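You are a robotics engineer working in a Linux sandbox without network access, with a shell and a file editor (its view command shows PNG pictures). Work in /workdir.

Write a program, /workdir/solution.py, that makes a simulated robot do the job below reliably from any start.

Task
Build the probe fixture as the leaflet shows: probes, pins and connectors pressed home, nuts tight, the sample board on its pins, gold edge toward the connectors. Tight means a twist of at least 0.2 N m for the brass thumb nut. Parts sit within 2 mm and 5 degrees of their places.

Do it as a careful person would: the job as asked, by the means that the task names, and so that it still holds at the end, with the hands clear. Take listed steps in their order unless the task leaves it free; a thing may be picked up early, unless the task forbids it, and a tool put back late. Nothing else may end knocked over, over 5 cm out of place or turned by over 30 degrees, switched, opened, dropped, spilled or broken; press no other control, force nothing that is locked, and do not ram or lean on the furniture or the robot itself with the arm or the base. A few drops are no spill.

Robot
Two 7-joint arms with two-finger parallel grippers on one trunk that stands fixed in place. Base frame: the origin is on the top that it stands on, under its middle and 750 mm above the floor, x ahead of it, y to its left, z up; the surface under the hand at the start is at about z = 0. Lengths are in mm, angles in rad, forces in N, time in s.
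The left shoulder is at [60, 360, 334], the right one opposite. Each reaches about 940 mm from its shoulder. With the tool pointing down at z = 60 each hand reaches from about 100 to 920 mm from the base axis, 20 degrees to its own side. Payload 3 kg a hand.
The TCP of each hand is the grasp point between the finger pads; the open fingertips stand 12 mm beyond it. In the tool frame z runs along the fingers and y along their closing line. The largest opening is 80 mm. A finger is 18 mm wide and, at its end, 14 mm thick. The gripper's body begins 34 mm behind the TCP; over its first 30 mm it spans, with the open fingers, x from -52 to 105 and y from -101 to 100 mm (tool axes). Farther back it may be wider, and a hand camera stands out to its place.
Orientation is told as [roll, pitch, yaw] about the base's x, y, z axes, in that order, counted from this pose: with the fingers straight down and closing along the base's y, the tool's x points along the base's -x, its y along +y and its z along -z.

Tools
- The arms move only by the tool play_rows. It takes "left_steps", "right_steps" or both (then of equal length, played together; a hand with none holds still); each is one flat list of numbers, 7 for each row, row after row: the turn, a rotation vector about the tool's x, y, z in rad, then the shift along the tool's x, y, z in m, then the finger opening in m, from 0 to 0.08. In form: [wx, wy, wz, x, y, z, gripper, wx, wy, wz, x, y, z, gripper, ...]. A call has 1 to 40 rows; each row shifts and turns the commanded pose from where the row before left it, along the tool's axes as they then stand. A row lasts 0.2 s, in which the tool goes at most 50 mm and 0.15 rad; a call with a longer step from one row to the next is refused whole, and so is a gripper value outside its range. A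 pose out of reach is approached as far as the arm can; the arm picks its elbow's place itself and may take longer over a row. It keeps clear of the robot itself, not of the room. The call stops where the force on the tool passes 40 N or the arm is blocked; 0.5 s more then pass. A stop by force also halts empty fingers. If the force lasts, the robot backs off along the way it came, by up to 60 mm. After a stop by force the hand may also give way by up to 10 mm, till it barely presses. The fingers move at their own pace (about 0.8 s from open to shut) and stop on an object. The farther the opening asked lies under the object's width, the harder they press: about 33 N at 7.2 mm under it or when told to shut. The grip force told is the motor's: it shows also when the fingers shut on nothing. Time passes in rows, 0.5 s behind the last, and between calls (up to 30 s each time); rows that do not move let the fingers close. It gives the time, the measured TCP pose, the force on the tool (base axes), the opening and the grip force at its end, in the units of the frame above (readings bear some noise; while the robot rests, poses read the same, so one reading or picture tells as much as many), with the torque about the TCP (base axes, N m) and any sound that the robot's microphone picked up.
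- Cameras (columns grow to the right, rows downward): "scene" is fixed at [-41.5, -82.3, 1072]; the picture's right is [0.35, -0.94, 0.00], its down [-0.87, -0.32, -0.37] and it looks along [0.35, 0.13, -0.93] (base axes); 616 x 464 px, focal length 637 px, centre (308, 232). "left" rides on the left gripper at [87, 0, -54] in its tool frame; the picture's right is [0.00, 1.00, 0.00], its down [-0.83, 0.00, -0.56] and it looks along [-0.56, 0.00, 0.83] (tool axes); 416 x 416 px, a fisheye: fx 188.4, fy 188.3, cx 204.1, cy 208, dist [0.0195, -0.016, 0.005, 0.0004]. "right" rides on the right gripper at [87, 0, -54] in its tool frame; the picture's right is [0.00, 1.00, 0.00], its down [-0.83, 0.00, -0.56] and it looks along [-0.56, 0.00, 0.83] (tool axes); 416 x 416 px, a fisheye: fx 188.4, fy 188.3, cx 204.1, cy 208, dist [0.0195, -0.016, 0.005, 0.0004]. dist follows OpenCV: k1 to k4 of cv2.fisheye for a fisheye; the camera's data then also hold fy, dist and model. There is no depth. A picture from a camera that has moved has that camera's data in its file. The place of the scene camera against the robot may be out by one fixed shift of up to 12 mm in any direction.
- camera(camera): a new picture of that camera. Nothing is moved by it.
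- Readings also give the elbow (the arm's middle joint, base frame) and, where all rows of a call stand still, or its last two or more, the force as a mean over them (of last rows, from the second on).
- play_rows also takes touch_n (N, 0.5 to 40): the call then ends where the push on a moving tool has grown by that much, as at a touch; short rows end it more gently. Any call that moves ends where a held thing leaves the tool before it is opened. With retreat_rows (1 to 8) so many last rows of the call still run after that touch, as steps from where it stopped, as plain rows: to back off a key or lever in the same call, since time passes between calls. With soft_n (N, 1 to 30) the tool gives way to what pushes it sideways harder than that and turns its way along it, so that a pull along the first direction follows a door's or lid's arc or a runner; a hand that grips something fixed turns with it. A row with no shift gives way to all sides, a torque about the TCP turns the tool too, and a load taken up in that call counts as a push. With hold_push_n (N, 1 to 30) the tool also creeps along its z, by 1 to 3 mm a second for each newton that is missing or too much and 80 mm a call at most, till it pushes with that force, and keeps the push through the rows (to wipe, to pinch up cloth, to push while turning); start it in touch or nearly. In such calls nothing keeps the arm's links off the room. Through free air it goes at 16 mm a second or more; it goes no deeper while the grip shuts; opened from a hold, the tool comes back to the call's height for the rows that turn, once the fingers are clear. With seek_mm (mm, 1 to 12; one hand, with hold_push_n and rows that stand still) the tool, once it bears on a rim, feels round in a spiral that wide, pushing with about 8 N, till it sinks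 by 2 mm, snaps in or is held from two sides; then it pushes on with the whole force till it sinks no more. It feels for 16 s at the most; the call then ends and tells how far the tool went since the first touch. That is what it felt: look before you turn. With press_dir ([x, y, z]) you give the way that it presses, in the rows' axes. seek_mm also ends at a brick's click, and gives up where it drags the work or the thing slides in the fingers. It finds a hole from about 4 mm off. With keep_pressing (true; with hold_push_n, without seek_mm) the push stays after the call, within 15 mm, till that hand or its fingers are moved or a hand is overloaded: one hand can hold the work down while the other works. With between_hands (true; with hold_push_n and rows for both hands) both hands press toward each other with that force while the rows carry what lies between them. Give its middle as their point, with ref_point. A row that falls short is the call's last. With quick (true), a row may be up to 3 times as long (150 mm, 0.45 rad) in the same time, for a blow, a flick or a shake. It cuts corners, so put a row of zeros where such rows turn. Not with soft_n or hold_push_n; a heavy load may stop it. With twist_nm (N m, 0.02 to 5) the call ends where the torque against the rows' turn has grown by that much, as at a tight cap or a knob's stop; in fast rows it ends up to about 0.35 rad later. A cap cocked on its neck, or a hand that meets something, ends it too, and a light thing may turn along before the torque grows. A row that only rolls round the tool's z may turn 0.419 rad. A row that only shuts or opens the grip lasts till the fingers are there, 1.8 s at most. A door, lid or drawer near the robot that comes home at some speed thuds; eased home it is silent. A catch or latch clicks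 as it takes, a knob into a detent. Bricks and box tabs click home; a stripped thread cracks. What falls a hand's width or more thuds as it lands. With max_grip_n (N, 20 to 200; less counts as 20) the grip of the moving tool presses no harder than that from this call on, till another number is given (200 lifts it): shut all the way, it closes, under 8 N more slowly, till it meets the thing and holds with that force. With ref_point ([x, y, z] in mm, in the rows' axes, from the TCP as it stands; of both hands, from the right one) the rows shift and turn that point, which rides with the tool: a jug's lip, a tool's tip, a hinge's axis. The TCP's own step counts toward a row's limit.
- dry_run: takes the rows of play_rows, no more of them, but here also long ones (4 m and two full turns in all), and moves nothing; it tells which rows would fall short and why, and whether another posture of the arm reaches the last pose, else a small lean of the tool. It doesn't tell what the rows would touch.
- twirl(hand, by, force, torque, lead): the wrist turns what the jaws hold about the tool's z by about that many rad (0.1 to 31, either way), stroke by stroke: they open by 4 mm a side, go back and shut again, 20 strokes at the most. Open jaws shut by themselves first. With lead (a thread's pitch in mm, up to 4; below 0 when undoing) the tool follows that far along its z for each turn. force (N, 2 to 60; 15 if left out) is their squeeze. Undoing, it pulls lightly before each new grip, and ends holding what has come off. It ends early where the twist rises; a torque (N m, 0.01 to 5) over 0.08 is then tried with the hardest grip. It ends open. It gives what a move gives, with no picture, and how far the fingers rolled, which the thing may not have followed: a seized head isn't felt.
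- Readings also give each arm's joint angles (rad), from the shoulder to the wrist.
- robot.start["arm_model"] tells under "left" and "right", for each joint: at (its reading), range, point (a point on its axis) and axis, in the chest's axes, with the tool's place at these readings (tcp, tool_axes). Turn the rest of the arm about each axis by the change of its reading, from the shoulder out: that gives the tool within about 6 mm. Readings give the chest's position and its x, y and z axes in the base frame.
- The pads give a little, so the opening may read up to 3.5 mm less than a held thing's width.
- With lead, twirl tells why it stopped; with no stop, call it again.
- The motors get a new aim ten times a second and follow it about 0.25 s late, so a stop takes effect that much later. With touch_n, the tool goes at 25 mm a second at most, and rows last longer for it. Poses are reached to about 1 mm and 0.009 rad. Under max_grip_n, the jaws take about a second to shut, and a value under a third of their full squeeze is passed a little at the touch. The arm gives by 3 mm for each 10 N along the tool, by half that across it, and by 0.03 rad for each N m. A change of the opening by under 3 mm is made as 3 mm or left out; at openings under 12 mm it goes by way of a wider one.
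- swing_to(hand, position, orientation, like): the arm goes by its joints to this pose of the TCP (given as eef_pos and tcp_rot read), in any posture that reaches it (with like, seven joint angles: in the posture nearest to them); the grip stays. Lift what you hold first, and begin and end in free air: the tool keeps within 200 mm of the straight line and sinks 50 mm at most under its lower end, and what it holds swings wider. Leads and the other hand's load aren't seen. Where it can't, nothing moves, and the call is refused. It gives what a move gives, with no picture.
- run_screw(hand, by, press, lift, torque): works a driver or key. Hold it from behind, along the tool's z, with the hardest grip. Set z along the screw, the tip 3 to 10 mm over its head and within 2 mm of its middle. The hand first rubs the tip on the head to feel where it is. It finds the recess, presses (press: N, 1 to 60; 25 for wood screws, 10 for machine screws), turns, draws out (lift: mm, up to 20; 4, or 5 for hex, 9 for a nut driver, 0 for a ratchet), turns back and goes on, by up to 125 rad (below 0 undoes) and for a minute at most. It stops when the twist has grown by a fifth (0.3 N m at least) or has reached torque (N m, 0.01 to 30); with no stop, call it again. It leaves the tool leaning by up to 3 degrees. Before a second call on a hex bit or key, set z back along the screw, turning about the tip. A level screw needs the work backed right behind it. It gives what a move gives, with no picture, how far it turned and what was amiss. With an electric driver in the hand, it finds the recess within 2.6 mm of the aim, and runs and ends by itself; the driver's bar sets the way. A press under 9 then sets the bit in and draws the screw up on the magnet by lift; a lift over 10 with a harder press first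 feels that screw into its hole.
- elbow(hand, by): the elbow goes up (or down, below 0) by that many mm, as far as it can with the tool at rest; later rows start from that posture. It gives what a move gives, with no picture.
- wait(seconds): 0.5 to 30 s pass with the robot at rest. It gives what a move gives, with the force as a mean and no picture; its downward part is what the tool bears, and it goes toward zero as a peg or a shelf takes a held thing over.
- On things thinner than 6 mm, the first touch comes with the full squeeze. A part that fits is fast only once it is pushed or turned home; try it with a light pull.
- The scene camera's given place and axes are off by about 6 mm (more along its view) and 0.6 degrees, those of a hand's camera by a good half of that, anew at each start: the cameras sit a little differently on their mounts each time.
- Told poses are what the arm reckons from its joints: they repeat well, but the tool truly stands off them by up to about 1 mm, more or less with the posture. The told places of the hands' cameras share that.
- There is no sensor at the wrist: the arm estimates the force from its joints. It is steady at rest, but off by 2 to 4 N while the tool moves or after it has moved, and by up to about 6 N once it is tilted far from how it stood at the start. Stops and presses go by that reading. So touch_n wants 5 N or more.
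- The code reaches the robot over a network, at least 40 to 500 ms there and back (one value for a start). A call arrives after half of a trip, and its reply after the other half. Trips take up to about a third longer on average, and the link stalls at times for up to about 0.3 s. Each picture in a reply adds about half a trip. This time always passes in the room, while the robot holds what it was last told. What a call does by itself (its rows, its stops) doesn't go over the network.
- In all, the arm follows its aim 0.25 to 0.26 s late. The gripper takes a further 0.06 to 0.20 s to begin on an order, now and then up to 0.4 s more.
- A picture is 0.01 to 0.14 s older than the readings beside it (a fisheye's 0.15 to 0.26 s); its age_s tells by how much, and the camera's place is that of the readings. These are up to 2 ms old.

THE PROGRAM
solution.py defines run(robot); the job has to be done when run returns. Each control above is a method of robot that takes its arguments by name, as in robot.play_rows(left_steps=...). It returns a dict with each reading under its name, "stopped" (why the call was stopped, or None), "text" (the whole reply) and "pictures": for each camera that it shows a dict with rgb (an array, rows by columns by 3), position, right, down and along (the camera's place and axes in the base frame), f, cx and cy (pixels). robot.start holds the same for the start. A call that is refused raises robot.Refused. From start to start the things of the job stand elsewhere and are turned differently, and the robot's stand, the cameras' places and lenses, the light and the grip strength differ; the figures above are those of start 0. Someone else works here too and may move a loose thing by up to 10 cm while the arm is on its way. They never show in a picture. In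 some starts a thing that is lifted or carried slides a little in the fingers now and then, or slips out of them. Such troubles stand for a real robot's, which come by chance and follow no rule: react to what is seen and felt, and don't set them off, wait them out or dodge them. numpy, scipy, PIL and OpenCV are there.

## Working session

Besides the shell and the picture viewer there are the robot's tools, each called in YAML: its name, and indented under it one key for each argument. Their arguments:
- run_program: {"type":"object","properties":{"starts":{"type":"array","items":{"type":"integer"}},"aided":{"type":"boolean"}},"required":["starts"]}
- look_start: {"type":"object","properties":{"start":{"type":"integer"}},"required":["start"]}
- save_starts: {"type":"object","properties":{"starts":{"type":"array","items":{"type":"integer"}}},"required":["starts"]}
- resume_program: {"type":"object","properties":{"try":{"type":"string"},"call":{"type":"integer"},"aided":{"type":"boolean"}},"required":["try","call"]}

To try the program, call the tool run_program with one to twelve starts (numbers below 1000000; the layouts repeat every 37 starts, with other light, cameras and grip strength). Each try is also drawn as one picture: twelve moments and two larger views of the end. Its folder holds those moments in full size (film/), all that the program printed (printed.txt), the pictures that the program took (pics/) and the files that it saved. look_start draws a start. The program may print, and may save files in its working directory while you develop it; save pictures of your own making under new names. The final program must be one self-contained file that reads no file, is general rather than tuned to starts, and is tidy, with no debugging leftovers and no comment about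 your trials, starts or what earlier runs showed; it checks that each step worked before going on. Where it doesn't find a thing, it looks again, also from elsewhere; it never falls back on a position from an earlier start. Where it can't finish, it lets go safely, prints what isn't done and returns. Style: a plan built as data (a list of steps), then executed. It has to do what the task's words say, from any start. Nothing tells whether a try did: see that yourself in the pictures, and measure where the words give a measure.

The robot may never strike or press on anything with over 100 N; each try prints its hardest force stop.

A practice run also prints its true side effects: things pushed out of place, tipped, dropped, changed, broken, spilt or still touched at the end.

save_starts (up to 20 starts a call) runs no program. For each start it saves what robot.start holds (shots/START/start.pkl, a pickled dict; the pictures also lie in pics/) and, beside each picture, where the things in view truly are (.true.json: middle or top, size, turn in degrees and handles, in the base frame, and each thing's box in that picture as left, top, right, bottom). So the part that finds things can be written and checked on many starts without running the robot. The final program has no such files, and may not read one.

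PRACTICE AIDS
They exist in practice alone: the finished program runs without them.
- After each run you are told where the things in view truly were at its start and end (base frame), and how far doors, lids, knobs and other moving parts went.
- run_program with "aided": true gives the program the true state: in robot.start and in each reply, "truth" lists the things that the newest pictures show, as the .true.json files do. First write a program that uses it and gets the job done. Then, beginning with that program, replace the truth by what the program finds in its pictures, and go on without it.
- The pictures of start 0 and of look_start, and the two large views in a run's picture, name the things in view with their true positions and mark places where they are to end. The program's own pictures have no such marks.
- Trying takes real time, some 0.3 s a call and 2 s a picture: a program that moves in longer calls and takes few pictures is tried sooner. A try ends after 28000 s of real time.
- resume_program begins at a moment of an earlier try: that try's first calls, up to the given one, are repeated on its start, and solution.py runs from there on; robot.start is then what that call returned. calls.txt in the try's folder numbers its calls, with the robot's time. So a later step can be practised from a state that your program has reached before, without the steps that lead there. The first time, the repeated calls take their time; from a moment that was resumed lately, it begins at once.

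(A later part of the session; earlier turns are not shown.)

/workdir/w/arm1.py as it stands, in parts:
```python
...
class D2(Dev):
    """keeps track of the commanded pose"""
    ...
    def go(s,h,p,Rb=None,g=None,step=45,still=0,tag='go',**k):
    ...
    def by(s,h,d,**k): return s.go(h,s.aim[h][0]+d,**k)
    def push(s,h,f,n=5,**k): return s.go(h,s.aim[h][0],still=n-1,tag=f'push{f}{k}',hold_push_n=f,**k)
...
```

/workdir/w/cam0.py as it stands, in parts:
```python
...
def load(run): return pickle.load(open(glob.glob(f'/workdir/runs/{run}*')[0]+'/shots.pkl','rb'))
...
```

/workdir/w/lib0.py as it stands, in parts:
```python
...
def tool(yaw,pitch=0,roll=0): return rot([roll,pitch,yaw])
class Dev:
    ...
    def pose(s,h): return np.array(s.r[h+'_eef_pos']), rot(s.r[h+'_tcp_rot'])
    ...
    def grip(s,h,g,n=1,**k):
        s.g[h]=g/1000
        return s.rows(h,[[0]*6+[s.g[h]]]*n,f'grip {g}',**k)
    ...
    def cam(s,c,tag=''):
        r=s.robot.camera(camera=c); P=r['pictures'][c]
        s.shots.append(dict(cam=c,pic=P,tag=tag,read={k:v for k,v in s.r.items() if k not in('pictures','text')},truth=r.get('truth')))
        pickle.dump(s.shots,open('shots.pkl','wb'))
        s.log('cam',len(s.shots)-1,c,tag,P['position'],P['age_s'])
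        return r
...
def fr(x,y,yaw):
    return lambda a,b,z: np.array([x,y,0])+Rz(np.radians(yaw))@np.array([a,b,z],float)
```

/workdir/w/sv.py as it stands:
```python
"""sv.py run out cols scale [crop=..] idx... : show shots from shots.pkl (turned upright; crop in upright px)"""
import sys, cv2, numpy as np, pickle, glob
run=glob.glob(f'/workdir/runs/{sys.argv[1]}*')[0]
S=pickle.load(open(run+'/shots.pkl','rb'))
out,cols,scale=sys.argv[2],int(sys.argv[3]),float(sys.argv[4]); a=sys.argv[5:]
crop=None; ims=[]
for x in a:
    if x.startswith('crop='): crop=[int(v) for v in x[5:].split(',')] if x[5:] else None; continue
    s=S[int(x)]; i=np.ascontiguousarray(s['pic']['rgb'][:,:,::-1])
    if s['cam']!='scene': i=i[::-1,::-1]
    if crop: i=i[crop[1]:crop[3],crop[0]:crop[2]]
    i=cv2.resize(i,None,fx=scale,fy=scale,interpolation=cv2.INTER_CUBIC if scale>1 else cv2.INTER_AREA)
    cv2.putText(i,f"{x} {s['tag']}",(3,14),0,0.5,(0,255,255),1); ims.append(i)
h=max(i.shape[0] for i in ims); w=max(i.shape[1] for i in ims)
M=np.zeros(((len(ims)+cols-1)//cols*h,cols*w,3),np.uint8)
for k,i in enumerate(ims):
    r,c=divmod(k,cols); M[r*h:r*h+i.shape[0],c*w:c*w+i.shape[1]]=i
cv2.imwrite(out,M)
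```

run_program:
  starts: [1,2,3,6,8,9,12,17,20,24,26,28]
  aided: true

```text
start 1: the program ran to its end; ended at 48 s after 41 calls; force stops 0; side effects: none; picture: runs/013_start1/film.png
truly, at the start (base frame, mm): fixture base middle [315.0, 165.0, 40.0], turned -90.0 degrees; white spacer middle [379.0, -24.0, 22.0], turned -84.0 degrees; white spacer middle [343.0, -62.0, 22.0], turned -163.0 degrees; white spacer middle [381.0, -110.0, 22.0], turned -90.0 degrees; white spacer middle [381.0, -160.0, 22.0], turned -90.0 degrees; guide plate middle [212.0, 491.0, 24.0], turned 11.0 degrees; green sample board middle [294.0, 349.0, 28.0], turned -3.0 degrees; red probe middle [243.0, -110.0, 32.0], turned -90.0 degrees; blue probe middle [243.0, -10.0, 32.0], turned -90.0 degrees; red probe middle [289.0, -110.0, 32.0], turned -90.0 degrees; blue probe middle [243.0, -60.0, 32.0], turned -90.0 degrees; blue probe middle [289.0, -60.0, 32.0], turned -90.0 degrees; red probe middle [289.0, -10.0, 32.0], turned -90.0 degrees; locating pin middle [243.0, -160.0, 38.0], turned -90.0 degrees; locating pin middle [289.0, -160.0, 38.0], turned -90.0 degrees; grey connector middle [427.0, -40.0, 25.0], turned -90.0 degrees
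truly, at the end (base frame, mm): fixture base middle [315.0, 165.0, 40.0], turned -90.0 degrees; white spacer middle [379.0, -24.0, 22.0], turned -84.0 degrees; white spacer middle [343.0, -62.0, 22.0], turned -163.0 degrees; white spacer middle [381.0, -110.0, 22.0], turned -90.0 degrees; white spacer middle [381.0, -160.0, 22.0], turned -90.0 degrees; guide plate middle [212.0, 491.0, 24.0], turned 11.0 degrees; green sample board middle [294.0, 349.0, 28.0], turned -3.0 degrees; red probe middle [243.0, -110.0, 32.0], turned -90.0 degrees; blue probe middle [243.0, -10.0, 32.0], turned -90.0 degrees; red probe middle [289.0, -110.0, 32.0], turned -90.0 degrees; blue probe middle [243.0, -60.0, 32.0], turned -90.0 degrees; blue probe middle [289.0, -60.0, 32.0], turned -90.0 degrees; red probe middle [289.0, -10.0, 32.0], turned -90.0 degrees; locating pin middle [243.0, -160.0, 38.0], turned -90.0 degrees; locating pin middle [289.0, -160.0, 38.0], turned -90.0 degrees; grey connector middle [427.0, -40.0, 25.0], turned -90.0 degrees

start 2: the program ran to its end; ended at 45 s after 41 calls; force stops 0; side effects: none; picture: runs/013_start2/film.png
truly, at the start (base frame, mm): fixture base middle [315.0, 165.0, 40.0], turned -90.0 degrees; white spacer middle [372.0, -26.0, 22.0], turned -5.0 degrees; white spacer middle [378.0, -95.0, 22.0], turned -71.0 degrees; white spacer middle [381.0, 7.0, 22.0], turned 108.0 degrees; white spacer middle [405.0, -174.0, 22.0], turned 26.0 degrees; guide plate middle [252.0, 497.0, 27.0], turned 171.0 degrees; green sample board middle [298.0, 360.0, 28.0], turned 3.0 degrees; red probe middle [243.0, -110.0, 32.0], turned -90.0 degrees; blue probe middle [243.0, -10.0, 32.0], turned -90.0 degrees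; red probe middle [289.0, -110.0, 32.0], turned -90.0 degrees; blue probe middle [243.0, -60.0, 32.0], turned -90.0 degrees; blue probe middle [289.0, -60.0, 32.0], turned -90.0 degrees; red probe middle [289.0, -10.0, 32.0], turned -90.0 degrees; locating pin middle [243.0, -160.0, 38.0], turned -90.0 degrees; locating pin middle [289.0, -160.0, 38.0], turned -90.0 degrees; grey connector middle [405.0, 5.0, 14.0], turned -109.0 degrees
truly, at the end (base frame, mm): fixture base middle [315.0, 165.0, 40.0], turned -90.0 degrees; white spacer middle [372.0, -26.0, 22.0], turned -5.0 degrees; white spacer middle [378.0, -95.0, 22.0], turned -71.0 degrees; white spacer middle [381.0, 7.0, 22.0], turned 108.0 degrees; white spacer middle [405.0, -174.0, 22.0], turned 26.0 degrees; guide plate middle [252.0, 497.0, 27.0], turned 171.0 degrees; green sample board middle [298.0, 360.0, 28.0], turned 3.0 degrees; red probe middle [243.0, -110.0, 32.0], turned -90.0 degrees; blue probe middle [243.0, -10.0, 32.0], turned -90.0 degrees; red probe middle [289.0, -110.0, 32.0], turned -90.0 degrees; blue probe middle [243.0, -60.0, 32.0], turned -90.0 degrees; blue probe middle [289.0, -60.0, 32.0], turned -90.0 degrees; red probe middle [289.0, -10.0, 32.0], turned -90.0 degrees; locating pin middle [243.0, -160.0, 38.0], turned -90.0 degrees; locating pin middle [289.0, -160.0, 38.0], turned -90.0 degrees; grey connector middle [405.0, 5.0, 14.0], turned -109.0 degrees

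start 3: the program ran to its end; ended at 62 s after 41 calls; force stops 0; side effects: none; picture: runs/013_start3/film.png
truly, at the start (base frame, mm): fixture base middle [308.0, 106.0, 40.0], turned 158.0 degrees; white spacer middle [421.0, -49.0, 22.0], turned 30.0 degrees; white spacer middle [447.0, -225.0, 22.0], turned 169.0 degrees; white spacer middle [468.0, -115.0, 8.0], turned 90.0 degrees; white spacer middle [408.0, -222.0, 22.0], turned 178.0 degrees; guide plate middle [227.0, 432.0, 27.0], turned -1.0 degrees; green sample board middle [287.0, 301.0, 28.0], turned 8.0 degrees; red probe middle [243.0, -160.0, 32.0], turned -90.0 degrees; blue probe middle [243.0, -60.0, 32.0], turned -90.0 degrees; red probe middle [289.0, -160.0, 32.0], turned -90.0 degrees; blue probe middle [243.0, -110.0, 32.0], turned -90.0 degrees; blue probe middle [289.0, -110.0, 32.0], turned -90.0 degrees; red probe middle [289.0, -60.0, 32.0], turned -90.0 degrees; locating pin middle [243.0, -210.0, 38.0], turned -90.0 degrees; locating pin middle [289.0, -210.0, 38.0], turned -90.0 degrees; grey connector middle [392.0, -114.0, 21.0], turned 85.0 degrees
truly, at the end (base frame, mm): fixture base middle [308.0, 106.0, 40.0], turned 158.0 degrees; white spacer middle [421.0, -49.0, 22.0], turned 30.0 degrees; white spacer middle [447.0, -225.0, 22.0], turned 169.0 degrees; white spacer middle [468.0, -115.0, 8.0], turned 90.0 degrees; white spacer middle [408.0, -222.0, 22.0], turned 178.0 degrees; guide plate middle [227.0, 432.0, 27.0], turned -1.0 degrees; green sample board middle [287.0, 301.0, 28.0], turned 8.0 degrees; red probe middle [243.0, -160.0, 32.0], turned -90.0 degrees; blue probe middle [243.0, -60.0, 32.0], turned -90.0 degrees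; red probe middle [289.0, -160.0, 32.0], turned -90.0 degrees; blue probe middle [243.0, -110.0, 32.0], turned -90.0 degrees; blue probe middle [289.0, -110.0, 32.0], turned -90.0 degrees; red probe middle [289.0, -60.0, 32.0], turned -90.0 degrees; locating pin middle [243.0, -210.0, 38.0], turned -90.0 degrees; locating pin middle [289.0, -210.0, 38.0], turned -90.0 degrees; grey connector middle [392.0, -114.0, 21.0], turned 85.0 degrees

start 6: the program ran to its end; ended at 54 s after 41 calls; force stops 0; side effects: none; picture: runs/013_start6/film.png
truly, at the start (base frame, mm): fixture base middle [300.0, 184.0, 40.0], turned 171.0 degrees; white spacer middle [398.0, 29.0, 22.0], turned 103.0 degrees; white spacer middle [381.0, -10.0, 22.0], turned -90.0 degrees; white spacer middle [379.0, -85.0, 22.0], turned 110.0 degrees; white spacer middle [396.0, -155.0, 8.0], turned 3.0 degrees; guide plate middle [417.0, 543.0, 25.0], turned -20.0 degrees; green sample board middle [335.0, 404.0, 28.0], turned 0.0 degrees; red probe middle [243.0, -60.0, 32.0], turned -90.0 degrees; blue probe middle [243.0, 40.0, 32.0], turned -90.0 degrees; red probe middle [289.0, -60.0, 32.0], turned -90.0 degrees; blue probe middle [243.0, -10.0, 32.0], turned -90.0 degrees; blue probe middle [289.0, -10.0, 32.0], turned -90.0 degrees; red probe middle [289.0, 40.0, 32.0], turned -90.0 degrees; locating pin middle [243.0, -110.0, 38.0], turned -90.0 degrees; locating pin middle [289.0, -110.0, 38.0], turned -90.0 degrees; grey connector middle [427.0, 10.0, 25.0], turned -90.0 degrees
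truly, at the end (base frame, mm): fixture base middle [300.0, 184.0, 40.0], turned 171.0 degrees; white spacer middle [398.0, 29.0, 22.0], turned 103.0 degrees; white spacer middle [381.0, -10.0, 22.0], turned -90.0 degrees; white spacer middle [379.0, -85.0, 22.0], turned 110.0 degrees; white spacer middle [396.0, -155.0, 8.0], turned 3.0 degrees; guide plate middle [417.0, 543.0, 25.0], turned -20.0 degrees; green sample board middle [335.0, 404.0, 28.0], turned 0.0 degrees; red probe middle [243.0, -60.0, 32.0], turned -90.0 degrees; blue probe middle [243.0, 40.0, 32.0], turned -90.0 degrees; red probe middle [289.0, -60.0, 32.0], turned -90.0 degrees; blue probe middle [243.0, -10.0, 32.0], turned -90.0 degrees; blue probe middle [289.0, -10.0, 32.0], turned -90.0 degrees; red probe middle [289.0, 40.0, 32.0], turned -90.0 degrees; locating pin middle [243.0, -110.0, 38.0], turned -90.0 degrees; locating pin middle [289.0, -110.0, 38.0], turned -90.0 degrees; grey connector middle [427.0, 10.0, 25.0], turned -90.0 degrees

start 8: the program ran to its end; ended at 47 s after 41 calls; force stops 0; side effects: none; picture: runs/013_start8/film.png
truly, at the start (base frame, mm): fixture base middle [315.0, 215.0, 40.0], turned -90.0 degrees; white spacer middle [381.0, 40.0, 22.0], turned -90.0 degrees; white spacer middle [422.0, -133.0, 22.0], turned 40.0 degrees; white spacer middle [381.0, -60.0, 22.0], turned -90.0 degrees; white spacer middle [381.0, -110.0, 22.0], turned -90.0 degrees; guide plate middle [409.0, 570.0, 25.0], turned -3.0 degrees; green sample board middle [332.0, 408.0, 28.0], turned -2.0 degrees; red probe middle [243.0, -60.0, 32.0], turned -90.0 degrees; blue probe middle [243.0, 40.0, 32.0], turned -90.0 degrees; red probe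 middle [289.0, -60.0, 32.0], turned -90.0 degrees; blue probe middle [243.0, -10.0, 32.0], turned -90.0 degrees; blue probe middle [289.0, -10.0, 32.0], turned -90.0 degrees; red probe middle [289.0, 40.0, 32.0], turned -90.0 degrees; locating pin middle [243.0, -110.0, 38.0], turned -90.0 degrees; locating pin middle [289.0, -110.0, 38.0], turned -90.0 degrees; grey connector middle [427.0, 10.0, 25.0], turned -90.0 degrees
truly, at the end (base frame, mm): fixture base middle [315.0, 215.0, 40.0], turned -90.0 degrees; white spacer middle [381.0, 40.0, 22.0], turned -90.0 degrees; white spacer middle [422.0, -133.0, 22.0], turned 40.0 degrees; white spacer middle [381.0, -60.0, 22.0], turned -90.0 degrees; white spacer middle [381.0, -110.0, 22.0], turned -90.0 degrees; guide plate middle [409.0, 570.0, 25.0], turned -3.0 degrees; green sample board middle [332.0, 408.0, 28.0], turned -2.0 degrees; red probe middle [243.0, -60.0, 32.0], turned -90.0 degrees; blue probe middle [243.0, 40.0, 32.0], turned -90.0 degrees; red probe middle [289.0, -60.0, 32.0], turned -90.0 degrees; blue probe middle [243.0, -10.0, 32.0], turned -90.0 degrees; blue probe middle [289.0, -10.0, 32.0], turned -90.0 degrees; red probe middle [289.0, 40.0, 32.0], turned -90.0 degrees; locating pin middle [243.0, -110.0, 38.0], turned -90.0 degrees; locating pin middle [289.0, -110.0, 38.0], turned -90.0 degrees; grey connector middle [427.0, 10.0, 25.0], turned -90.0 degrees

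start 9: the program ran to its end; ended at 60 s after 41 calls; force stops 0; side effects: none; picture: runs/013_start9/film.png
truly, at the start (base frame, mm): fixture base middle [315.0, 115.0, 40.0], turned -90.0 degrees; white spacer middle [416.0, -41.0, 22.0], turned -18.0 degrees; white spacer middle [362.0, -53.0, 22.0], turned 13.0 degrees; white spacer middle [424.0, -138.0, 22.0], turned -60.0 degrees; white spacer middle [387.0, -244.0, 8.0], turned -177.0 degrees; guide plate middle [404.0, 434.0, 26.0], turned 159.0 degrees; green sample board middle [336.0, 301.0, 28.0], turned 2.0 degrees; red probe middle [245.0, -158.0, 32.0], turned -86.0 degrees; blue probe middle [239.0, -58.0, 32.0], turned -86.0 degrees; red probe middle [291.0, -155.0, 32.0], turned -86.0 degrees; blue probe middle [242.0, -108.0, 32.0], turned -86.0 degrees; blue probe middle [288.0, -105.0, 32.0], turned -86.0 degrees; red probe middle [285.0, -55.0, 32.0], turned -86.0 degrees; locating pin middle [248.0, -208.0, 38.0], turned -86.0 degrees; locating pin middle [294.0, -205.0, 38.0], turned -86.0 degrees; grey connector middle [369.0, -174.0, 14.0], turned 102.0 degrees
truly, at the end (base frame, mm): fixture base middle [315.0, 115.0, 40.0], turned -90.0 degrees; white spacer middle [416.0, -41.0, 22.0], turned -18.0 degrees; white spacer middle [362.0, -53.0, 22.0], turned 13.0 degrees; white spacer middle [424.0, -138.0, 22.0], turned -60.0 degrees; white spacer middle [387.0, -244.0, 8.0], turned -177.0 degrees; guide plate middle [404.0, 434.0, 26.0], turned 159.0 degrees; green sample board middle [336.0, 301.0, 28.0], turned 2.0 degrees; red probe middle [245.0, -158.0, 32.0], turned -86.0 degrees; blue probe middle [239.0, -58.0, 32.0], turned -86.0 degrees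; red probe middle [291.0, -155.0, 32.0], turned -86.0 degrees; blue probe middle [242.0, -108.0, 32.0], turned -86.0 degrees; blue probe middle [288.0, -105.0, 32.0], turned -86.0 degrees; red probe middle [285.0, -55.0, 32.0], turned -86.0 degrees; locating pin middle [248.0, -208.0, 38.0], turned -86.0 degrees; locating pin middle [294.0, -205.0, 38.0], turned -86.0 degrees; grey connector middle [369.0, -174.0, 14.0], turned 102.0 degrees

start 12: the program ran to its end; ended at 57 s after 41 calls; force stops 0; side effects: none; picture: runs/013_start12/film.png
truly, at the start (base frame, mm): fixture base middle [361.0, 107.0, 40.0], turned 99.0 degrees; white spacer middle [394.0, -73.0, 22.0], turned 16.0 degrees; white spacer middle [433.0, -136.0, 22.0], turned 101.0 degrees; white spacer middle [381.0, -160.0, 22.0], turned -90.0 degrees; white spacer middle [439.0, -259.0, 8.0], turned 4.0 degrees; guide plate middle [231.0, 423.0, 26.0], turned 167.0 degrees; green sample board middle [264.0, 312.0, 28.0], turned -9.0 degrees; red probe middle [243.0, -160.0, 32.0], turned -90.0 degrees; blue probe middle [243.0, -60.0, 32.0], turned -90.0 degrees; red probe middle [289.0, -160.0, 32.0], turned -90.0 degrees; blue probe middle [243.0, -110.0, 32.0], turned -90.0 degrees; blue probe middle [289.0, -110.0, 32.0], turned -90.0 degrees; red probe middle [289.0, -60.0, 32.0], turned -90.0 degrees; locating pin middle [243.0, -210.0, 38.0], turned -90.0 degrees; locating pin middle [289.0, -210.0, 38.0], turned -90.0 degrees; grey connector middle [427.0, -90.0, 25.0], turned -90.0 degrees
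truly, at the end (base frame, mm): fixture base middle [361.0, 107.0, 40.0], turned 99.0 degrees; white spacer middle [394.0, -73.0, 22.0], turned 16.0 degrees; white spacer middle [433.0, -136.0, 22.0], turned 101.0 degrees; white spacer middle [381.0, -160.0, 22.0], turned -90.0 degrees; white spacer middle [439.0, -259.0, 8.0], turned 4.0 degrees; guide plate middle [231.0, 423.0, 26.0], turned 167.0 degrees; green sample board middle [264.0, 312.0, 28.0], turned -9.0 degrees; red probe middle [243.0, -160.0, 32.0], turned -90.0 degrees; blue probe middle [243.0, -60.0, 32.0], turned -90.0 degrees; red probe middle [289.0, -160.0, 32.0], turned -90.0 degrees; blue probe middle [243.0, -110.0, 32.0], turned -90.0 degrees; blue probe middle [289.0, -110.0, 32.0], turned -90.0 degrees; red probe middle [289.0, -60.0, 32.0], turned -90.0 degrees; locating pin middle [243.0, -210.0, 38.0], turned -90.0 degrees; locating pin middle [289.0, -210.0, 38.0], turned -90.0 degrees; grey connector middle [427.0, -90.0, 25.0], turned -90.0 degrees

start 17: the program ran to its end; ended at 44 s after 41 calls; force stops 0; side effects: none; picture: runs/013_start17/film.png
truly, at the start (base frame, mm): fixture base middle [235.0, 163.0, 40.0], turned 83.0 degrees; white spacer middle [381.0, -10.0, 22.0], turned -90.0 degrees; white spacer middle [444.0, 10.0, 22.0], turned 20.0 degrees; white spacer middle [459.0, -206.0, 8.0], turned 26.0 degrees; white spacer middle [130.0, -160.0, 15.0], turned -65.0 degrees; guide plate middle [319.0, 471.0, 27.0], turned 4.0 degrees; green sample board middle [327.0, 360.0, 28.0], turned 4.0 degrees; red probe middle [243.0, -110.0, 32.0], turned -90.0 degrees; blue probe middle [243.0, -10.0, 32.0], turned -90.0 degrees;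 red probe middle [289.0, -110.0, 32.0], turned -90.0 degrees; blue probe middle [243.0, -60.0, 32.0], turned -90.0 degrees; blue probe middle [289.0, -60.0, 32.0], turned -90.0 degrees; red probe middle [289.0, -10.0, 32.0], turned -90.0 degrees; locating pin middle [243.0, -160.0, 38.0], turned -90.0 degrees; locating pin middle [289.0, -160.0, 38.0], turned -90.0 degrees; grey connector middle [402.0, -82.0, 21.0], turned 35.0 degrees
truly, at the end (base frame, mm): fixture base middle [235.0, 163.0, 40.0], turned 83.0 degrees; white spacer middle [381.0, -10.0, 22.0], turned -90.0 degrees; white spacer middle [444.0, 10.0, 22.0], turned 20.0 degrees; white spacer middle [459.0, -206.0, 8.0], turned 26.0 degrees; white spacer middle [130.0, -160.0, 15.0], turned -65.0 degrees; guide plate middle [319.0, 471.0, 27.0], turned 4.0 degrees; green sample board middle [327.0, 360.0, 28.0], turned 4.0 degrees; red probe middle [243.0, -110.0, 32.0], turned -90.0 degrees; blue probe middle [243.0, -10.0, 32.0], turned -90.0 degrees; red probe middle [289.0, -110.0, 32.0], turned -90.0 degrees; blue probe middle [243.0, -60.0, 32.0], turned -90.0 degrees; blue probe middle [289.0, -60.0, 32.0], turned -90.0 degrees; red probe middle [289.0, -10.0, 32.0], turned -90.0 degrees; locating pin middle [243.0, -160.0, 38.0], turned -90.0 degrees; locating pin middle [289.0, -160.0, 38.0], turned -90.0 degrees; grey connector middle [402.0, -82.0, 21.0], turned 35.0 degrees

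start 20: the program ran to its end; ended at 47 s after 41 calls; force stops 0; side effects: none; picture: runs/013_start20/film.png
truly, at the start (base frame, mm): fixture base middle [315.0, 165.0, 40.0], turned -90.0 degrees; white spacer middle [403.0, -30.0, 22.0], turned -69.0 degrees; white spacer middle [389.0, -70.0, 22.0], turned 10.0 degrees; white spacer middle [381.0, -110.0, 22.0], turned -90.0 degrees; white spacer middle [470.0, -93.0, 8.0], turned -89.0 degrees; guide plate middle [275.0, 518.0, 27.0], turned -2.0 degrees; green sample board middle [278.0, 381.0, 28.0], turned 11.0 degrees; red probe middle [243.0, -110.0, 32.0], turned -90.0 degrees; blue probe middle [243.0, -10.0, 32.0], turned -90.0 degrees; red probe middle [289.0, -110.0, 32.0], turned -90.0 degrees; blue probe middle [243.0, -60.0, 32.0], turned -90.0 degrees; blue probe middle [289.0, -60.0, 32.0], turned -90.0 degrees; red probe middle [289.0, -10.0, 32.0], turned -90.0 degrees; locating pin middle [243.0, -160.0, 38.0], turned -90.0 degrees; locating pin middle [289.0, -160.0, 38.0], turned -90.0 degrees; grey connector middle [458.0, -16.0, 9.0], turned -92.0 degrees
truly, at the end (base frame, mm): fixture base middle [315.0, 165.0, 40.0], turned -90.0 degrees; white spacer middle [403.0, -30.0, 22.0], turned -69.0 degrees; white spacer middle [389.0, -70.0, 22.0], turned 10.0 degrees; white spacer middle [381.0, -110.0, 22.0], turned -90.0 degrees; white spacer middle [470.0, -93.0, 8.0], turned -89.0 degrees; guide plate middle [275.0, 518.0, 27.0], turned -2.0 degrees; green sample board middle [278.0, 381.0, 28.0], turned 11.0 degrees; red probe middle [243.0, -110.0, 32.0], turned -90.0 degrees; blue probe middle [243.0, -10.0, 32.0], turned -90.0 degrees;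 red probe middle [289.0, -110.0, 32.0], turned -90.0 degrees; blue probe middle [243.0, -60.0, 32.0], turned -90.0 degrees; blue probe middle [289.0, -60.0, 32.0], turned -90.0 degrees; red probe middle [289.0, -10.0, 32.0], turned -90.0 degrees; locating pin middle [243.0, -160.0, 38.0], turned -90.0 degrees; locating pin middle [289.0, -160.0, 38.0], turned -90.0 degrees; grey connector middle [458.0, -16.0, 9.0], turned -92.0 degrees

start 24: the program ran to its end; ended at 49 s after 41 calls; force stops 0; side effects: none; picture: runs/013_start24/film.png
truly, at the start (base frame, mm): fixture base middle [223.0, 61.0, 40.0], turned -14.0 degrees; white spacer middle [381.0, -110.0, 22.0], turned -90.0 degrees; white spacer middle [381.0, -160.0, 22.0], turned -90.0 degrees; white spacer middle [348.0, -210.0, 22.0], turned 48.0 degrees; white spacer middle [381.0, -260.0, 22.0], turned -90.0 degrees; guide plate middle [305.0, 392.0, 27.0], turned -1.0 degrees; green sample board middle [304.0, 281.0, 28.0], turned -1.0 degrees; red probe middle [243.0, -210.0, 32.0], turned -90.0 degrees; blue probe middle [243.0, -110.0, 32.0], turned -90.0 degrees; red probe middle [289.0, -210.0, 32.0], turned -90.0 degrees; blue probe middle [243.0, -160.0, 32.0], turned -90.0 degrees; blue probe middle [289.0, -160.0, 32.0], turned -90.0 degrees; red probe middle [289.0, -110.0, 32.0], turned -90.0 degrees; locating pin middle [243.0, -260.0, 38.0], turned -90.0 degrees; locating pin middle [289.0, -260.0, 38.0], turned -90.0 degrees; grey connector middle [427.0, -140.0, 25.0], turned -90.0 degrees
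truly, at the end (base frame, mm): fixture base middle [223.0, 61.0, 40.0], turned -14.0 degrees; white spacer middle [381.0, -110.0, 22.0], turned -90.0 degrees; white spacer middle [381.0, -160.0, 22.0], turned -90.0 degrees; white spacer middle [348.0, -210.0, 22.0], turned 48.0 degrees; white spacer middle [381.0, -260.0, 22.0], turned -90.0 degrees; guide plate middle [305.0, 392.0, 27.0], turned -1.0 degrees; green sample board middle [304.0, 281.0, 28.0], turned -1.0 degrees; red probe middle [243.0, -210.0, 32.0], turned -90.0 degrees; blue probe middle [243.0, -110.0, 32.0], turned -90.0 degrees; red probe middle [289.0, -210.0, 32.0], turned -90.0 degrees; blue probe middle [243.0, -160.0, 32.0], turned -90.0 degrees; blue probe middle [289.0, -160.0, 32.0], turned -90.0 degrees; red probe middle [289.0, -110.0, 32.0], turned -90.0 degrees; locating pin middle [243.0, -260.0, 38.0], turned -90.0 degrees; locating pin middle [289.0, -260.0, 38.0], turned -90.0 degrees; grey connector middle [427.0, -140.0, 25.0], turned -90.0 degrees

start 26: the program ran to its end; ended at 58 s after 41 calls; force stops 0; side effects: none; picture: runs/013_start26/film.png
truly, at the start (base frame, mm): fixture base middle [260.0, -151.0, 40.0], turned 16.0 degrees; white spacer middle [381.0, -310.0, 22.0], turned -90.0 degrees; white spacer middle [391.0, -369.0, 22.0], turned -151.0 degrees; white spacer middle [382.0, -440.0, 22.0], turned -100.0 degrees; white spacer middle [432.0, -386.0, 22.0], turned 122.0 degrees; guide plate middle [234.0, 178.0, 26.0], turned -180.0 degrees; green sample board middle [295.0, 63.0, 28.0], turned -6.0 degrees; red probe middle [243.0, -410.0, 32.0], turned -90.0 degrees; blue probe middle [243.0, -310.0, 32.0], turned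 -90.0 degrees; red probe middle [289.0, -410.0, 32.0], turned -90.0 degrees; blue probe middle [243.0, -360.0, 32.0], turned -90.0 degrees; blue probe middle [289.0, -360.0, 32.0], turned -90.0 degrees; red probe middle [289.0, -310.0, 32.0], turned -90.0 degrees; locating pin middle [243.0, -460.0, 38.0], turned -90.0 degrees; locating pin middle [289.0, -460.0, 38.0], turned -90.0 degrees; grey connector middle [419.0, -290.0, 21.0], turned -96.0 degrees
truly, at the end (base frame, mm): fixture base middle [260.0, -151.0, 40.0], turned 16.0 degrees; white spacer middle [381.0, -310.0, 22.0], turned -90.0 degrees; white spacer middle [391.0, -369.0, 22.0], turned -151.0 degrees; white spacer middle [382.0, -440.0, 22.0], turned -100.0 degrees; white spacer middle [432.0, -386.0, 22.0], turned 122.0 degrees; guide plate middle [234.0, 178.0, 26.0], turned -180.0 degrees; green sample board middle [295.0, 63.0, 28.0], turned -6.0 degrees; red probe middle [243.0, -410.0, 32.0], turned -90.0 degrees; blue probe middle [243.0, -310.0, 32.0], turned -90.0 degrees; red probe middle [289.0, -410.0, 32.0], turned -90.0 degrees; blue probe middle [243.0, -360.0, 32.0], turned -90.0 degrees; blue probe middle [289.0, -360.0, 32.0], turned -90.0 degrees; red probe middle [289.0, -310.0, 32.0], turned -90.0 degrees; locating pin middle [243.0, -460.0, 38.0], turned -90.0 degrees; locating pin middle [289.0, -460.0, 38.0], turned -90.0 degrees; grey connector middle [419.0, -290.0, 21.0], turned -96.0 degrees

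start 28: the program ran to its end; ended at 54 s after 41 calls; force stops 0; side effects: none; picture: runs/013_start28/film.png
truly, at the start (base frame, mm): fixture base middle [313.0, 149.0, 40.0], turned 1.0 degrees; white spacer middle [409.0, -45.0, 22.0], turned -117.0 degrees; white spacer middle [445.0, -178.0, 22.0], turned -152.0 degrees; white spacer middle [347.0, 2.0, 22.0], turned -131.0 degrees; white spacer middle [381.0, -160.0, 22.0], turned -90.0 degrees; guide plate middle [406.0, 483.0, 24.0], turned 0.0 degrees; green sample board middle [295.0, 354.0, 28.0], turned -7.0 degrees; red probe middle [243.0, -110.0, 32.0], turned -90.0 degrees; blue probe middle [243.0, -10.0, 32.0], turned -90.0 degrees; red probe middle [289.0, -110.0, 32.0], turned -90.0 degrees; blue probe middle [243.0, -60.0, 32.0], turned -90.0 degrees; blue probe middle [289.0, -60.0, 32.0], turned -90.0 degrees; red probe middle [289.0, -10.0, 32.0], turned -90.0 degrees; locating pin middle [243.0, -160.0, 38.0], turned -90.0 degrees; locating pin middle [289.0, -160.0, 38.0], turned -90.0 degrees; grey connector middle [364.0, -50.0, 21.0], turned 11.0 degrees
truly, at the end (base frame, mm): fixture base middle [313.0, 149.0, 40.0], turned 1.0 degrees; white spacer middle [409.0, -45.0, 22.0], turned -117.0 degrees; white spacer middle [445.0, -178.0, 22.0], turned -152.0 degrees; white spacer middle [347.0, 2.0, 22.0], turned -131.0 degrees; white spacer middle [381.0, -160.0, 22.0], turned -90.0 degrees; guide plate middle [406.0, 483.0, 24.0], turned 0.0 degrees; green sample board middle [295.0, 354.0, 28.0], turned -7.0 degrees; red probe middle [243.0, -110.0, 32.0], turned -90.0 degrees; blue probe middle [243.0, -10.0, 32.0], turned -90.0 degrees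; red probe middle [289.0, -110.0, 32.0], turned -90.0 degrees; blue probe middle [243.0, -60.0, 32.0], turned -90.0 degrees; blue probe middle [289.0, -60.0, 32.0], turned -90.0 degrees; red probe middle [289.0, -10.0, 32.0], turned -90.0 degrees; locating pin middle [243.0, -160.0, 38.0], turned -90.0 degrees; locating pin middle [289.0, -160.0, 38.0], turned -90.0 degrees; grey connector middle [364.0, -50.0, 21.0], turned 11.0 degrees
```

```bash
cd /workdir; ls runs; grep -l "reach\|stopped" runs/0[12][3-9]*/log.txt runs/02*/log.txt
```

```text
002_start1
004_start0
005_start0
006_start0
007_start0
008_start0
009_start0
010_start0
011_start0
012_start0
013_start1
013_start12
013_start17
013_start2
013_start20
013_start24
013_start26
013_start28
013_start3
013_start6
013_start8
013_start9grep: runs/02*/log.txt: No such file or directory
```

```bash
cd /workdir
python3 w/sv.py 013_start9 w/m.png 4 1.2 1 2 3 4 6 7 8 9 11 12 15 16
python3 - <<'E'
import sys; sys.path.insert(0,'w')
from cam0 import *
o=[]
for k in (9,20,26):
    S=pickle.load(open(f'runs/013_start{k}/shots.pkl','rb'))
    m=np.median([s['pic']['rgb'] for s in S if s['cam']=='right'],0).astype(np.uint8)[::-1,::-1,::-1]
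    o.append(cv2.resize(np.hstack([m[70:165,60:160],m[70:165,265:365]]),None,fx=7,fy=7,interpolation=cv2.INTER_CUBIC))
cv2.imwrite('w/m2.png',np.vstack(o[:2]))
E
```

```text
(no output)
```

View /workdir/w/m.png

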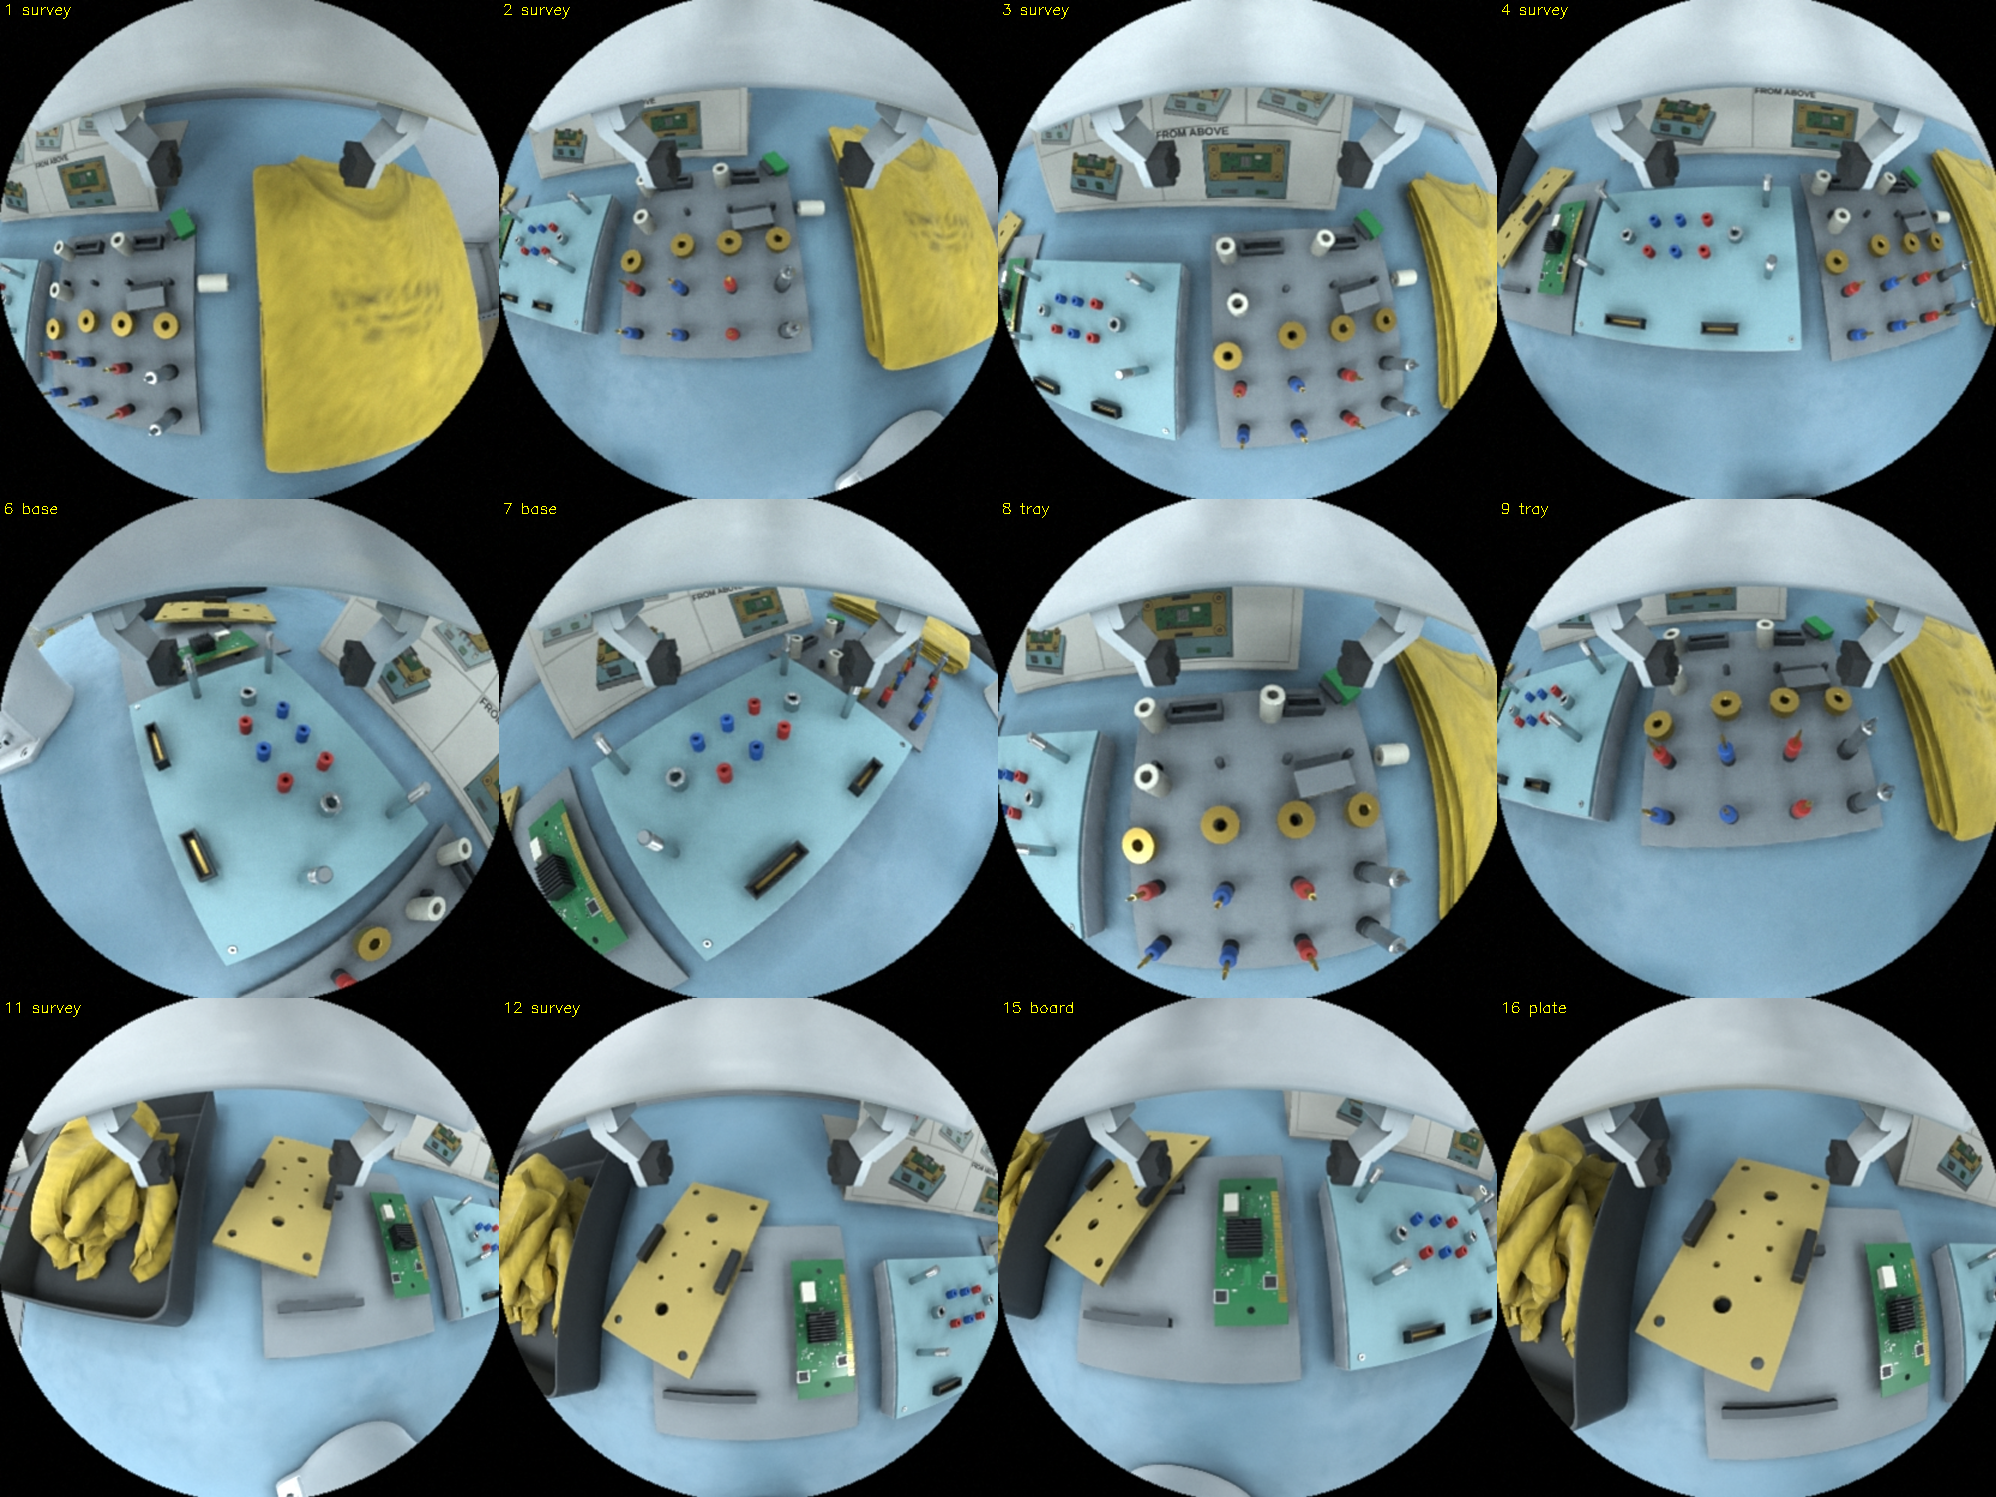

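View /workdir/w/m2.png

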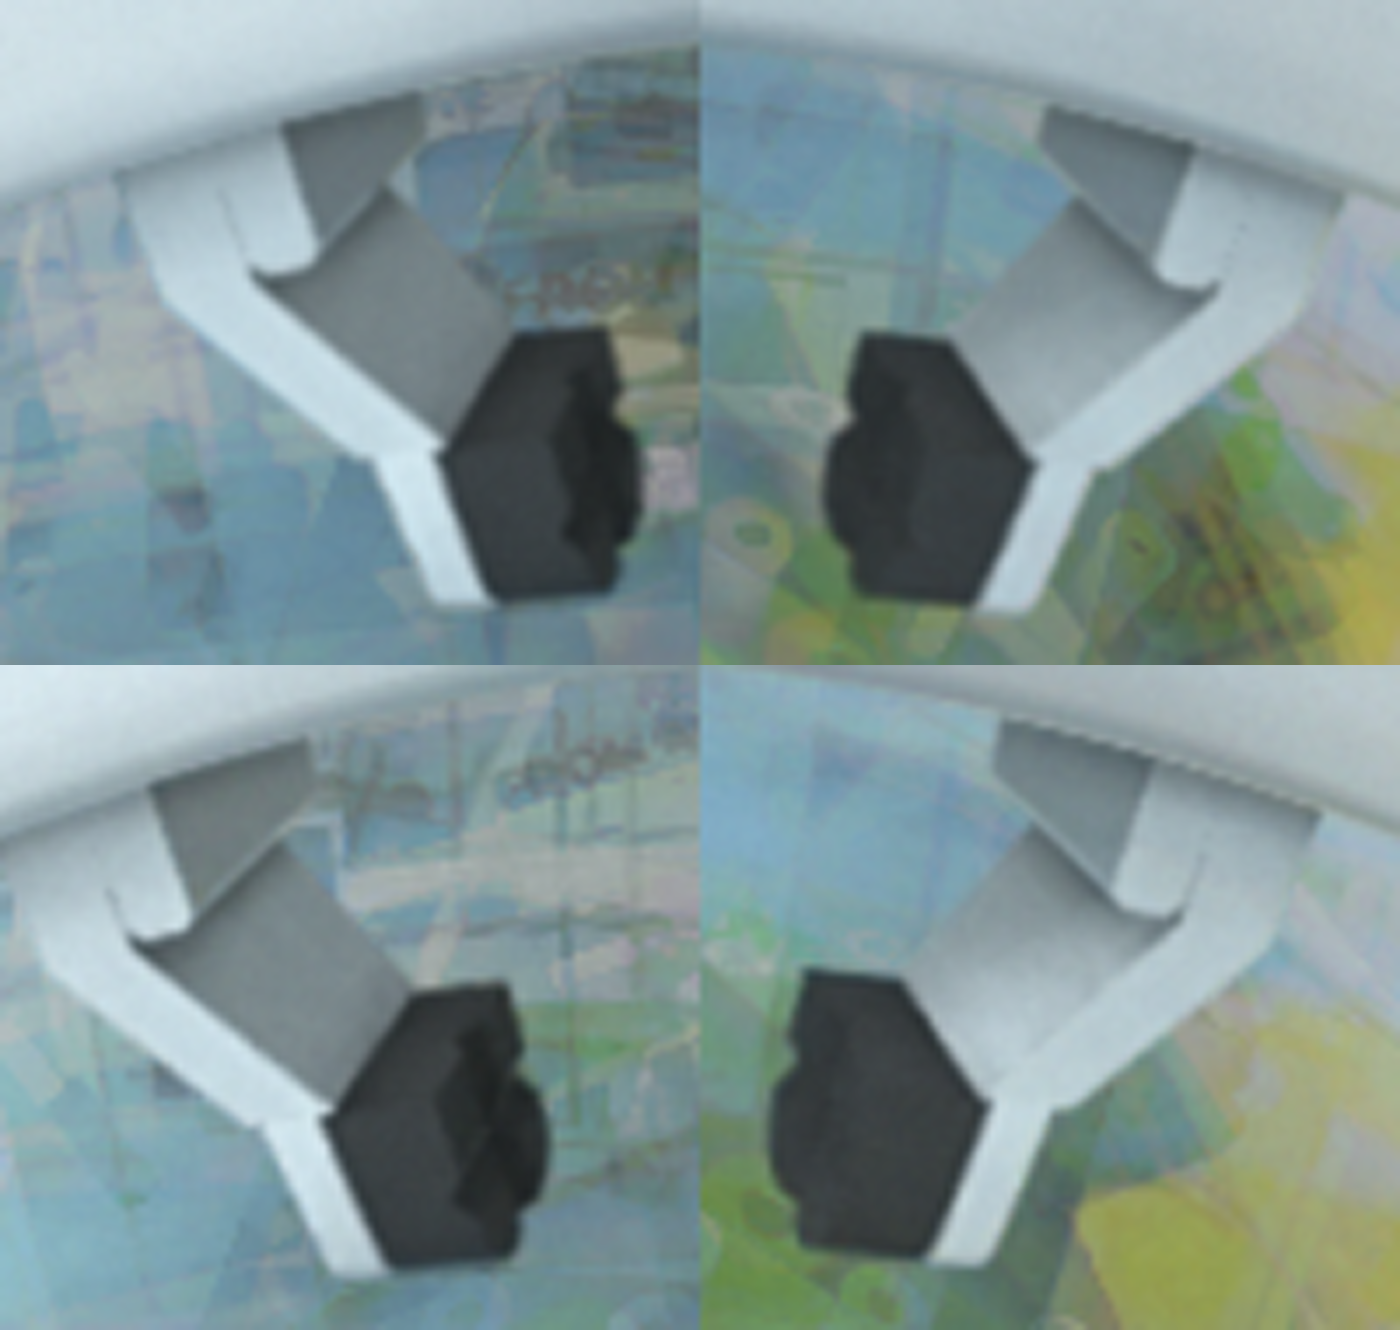

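```bash
cd /workdir && cat > solution.py <<'E'
import sys; sys.path.insert(0,'/workdir/w')
from arm1 import *
def run(robot):
    d=D2(robot); Z=np.array([0,0,1.]); A,B='right','left'
    for h in d.g:
        p=d.pose(h)[0]; d.go(h,[p[0]-20,p[1],max(p[2],340)],tool(0))
    d.go(B,[380,330,340]); d.go(B,[380,220,340],tool(-np.pi/2,-.9))
    d.go(A,[380,0,250],still=2); d.cam(B,'side')
    d.go(A,[380,0,250],tool(np.pi/2),still=2); d.cam(B,'back')
    d.go(B,[360,200,350],tool(-np.pi/2,-np.pi/4),g=32)
    R=tool(np.pi/2); p=np.array([387,-252.5,12.5])
    d.go(A,p+Z*140,R,g=32); d.go(A,p+Z*35,R); d.cam(A,'pre'); d.go(A,p,R,step=5,touch_n=6); d.cam(A,'at'); d.grip(A,0); d.by(A,Z*30,step=10); d.by(A,Z*150); d.cam(A,'held')
    RA=tool(np.pi/2,-np.pi/4); RB=tool(-np.pi/2,-np.pi/4); pa=np.array([360,0,250.])
    d.go(A,pa,RA); pb=pa-23*RA[:,0]+3.5*RA[:,2]
    for k in(80,50,30,15,0):
        d.go(B,pb-k*RB[:,2],RB,step=5 if k<50 else 30,touch_n=8)
        if k in(30,0): d.cam(B,f'b{k}'); d.cam(A,f'a{k}'); d.cam('scene')
    d.grip(B,0); d.cam(B,'both'); d.grip(A,30); d.by(A,-RA[:,2]*50,step=10); d.cam(B,'has'); d.cam(A,'has')
    d.go(A,[380,-350,300],tool(0),g=80)
    R=tool(-.9); Bs=fr(315,115,-90)
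    d.go(B,Bs(86,58,200),R); d.go(B,Bs(86,58,115),R); d.cam(B,'hover')
    r=d.go(B,Bs(86,58,67),R,step=5,touch_n=6)
    if r['stopped']: d.push(B,8,seek_mm=4)
    d.cam(B,'in'); d.grip(B,26); d.by(B,Z*60,step=20)
E
```

```text
(no output)
```

run_program:
  starts: [9]
  aided: true

```text
start 9: the program ran to its end; ended at 74 s after 44 calls; force stops 0; side effects: none; picture: runs/014_start9/film.png
truly, at the start (base frame, mm): fixture base middle [315.0, 115.0, 40.0], turned -90.0 degrees; white spacer middle [416.0, -41.0, 22.0], turned -18.0 degrees; white spacer middle [362.0, -53.0, 22.0], turned 13.0 degrees; white spacer middle [424.0, -138.0, 22.0], turned -60.0 degrees; white spacer middle [387.0, -244.0, 8.0], turned -177.0 degrees; guide plate middle [404.0, 434.0, 26.0], turned 159.0 degrees; green sample board middle [336.0, 301.0, 28.0], turned 2.0 degrees; red probe middle [245.0, -158.0, 32.0], turned -86.0 degrees; blue probe middle [239.0, -58.0, 32.0], turned -86.0 degrees; red probe middle [291.0, -155.0, 32.0], turned -86.0 degrees; blue probe middle [242.0, -108.0, 32.0], turned -86.0 degrees; blue probe middle [288.0, -105.0, 32.0], turned -86.0 degrees; red probe middle [285.0, -55.0, 32.0], turned -86.0 degrees; locating pin middle [248.0, -208.0, 38.0], turned -86.0 degrees; locating pin middle [294.0, -205.0, 38.0], turned -86.0 degrees; grey connector middle [369.0, -174.0, 14.0], turned 102.0 degrees
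truly, at the end (base frame, mm): fixture base middle [315.0, 115.0, 40.0], turned -90.0 degrees; white spacer middle [416.0, -41.0, 22.0], turned -18.0 degrees; white spacer middle [362.0, -53.0, 22.0], turned 13.0 degrees; white spacer middle [424.0, -138.0, 22.0], turned -60.0 degrees; white spacer middle [373.0, 29.0, 49.0], turned -52.0 degrees; guide plate middle [404.0, 434.0, 26.0], turned 159.0 degrees; green sample board middle [336.0, 301.0, 28.0], turned 2.0 degrees; red probe middle [245.0, -158.0, 32.0], turned -86.0 degrees; blue probe middle [239.0, -58.0, 32.0], turned -86.0 degrees; red probe middle [291.0, -155.0, 32.0], turned -86.0 degrees; blue probe middle [242.0, -108.0, 32.0], turned -86.0 degrees; blue probe middle [288.0, -105.0, 32.0], turned -86.0 degrees; red probe middle [285.0, -55.0, 32.0], turned -86.0 degrees; locating pin middle [248.0, -208.0, 38.0], turned -86.0 degrees; locating pin middle [294.0, -205.0, 38.0], turned -86.0 degrees; grey connector middle [369.0, -174.0, 14.0], turned 102.0 degrees
```

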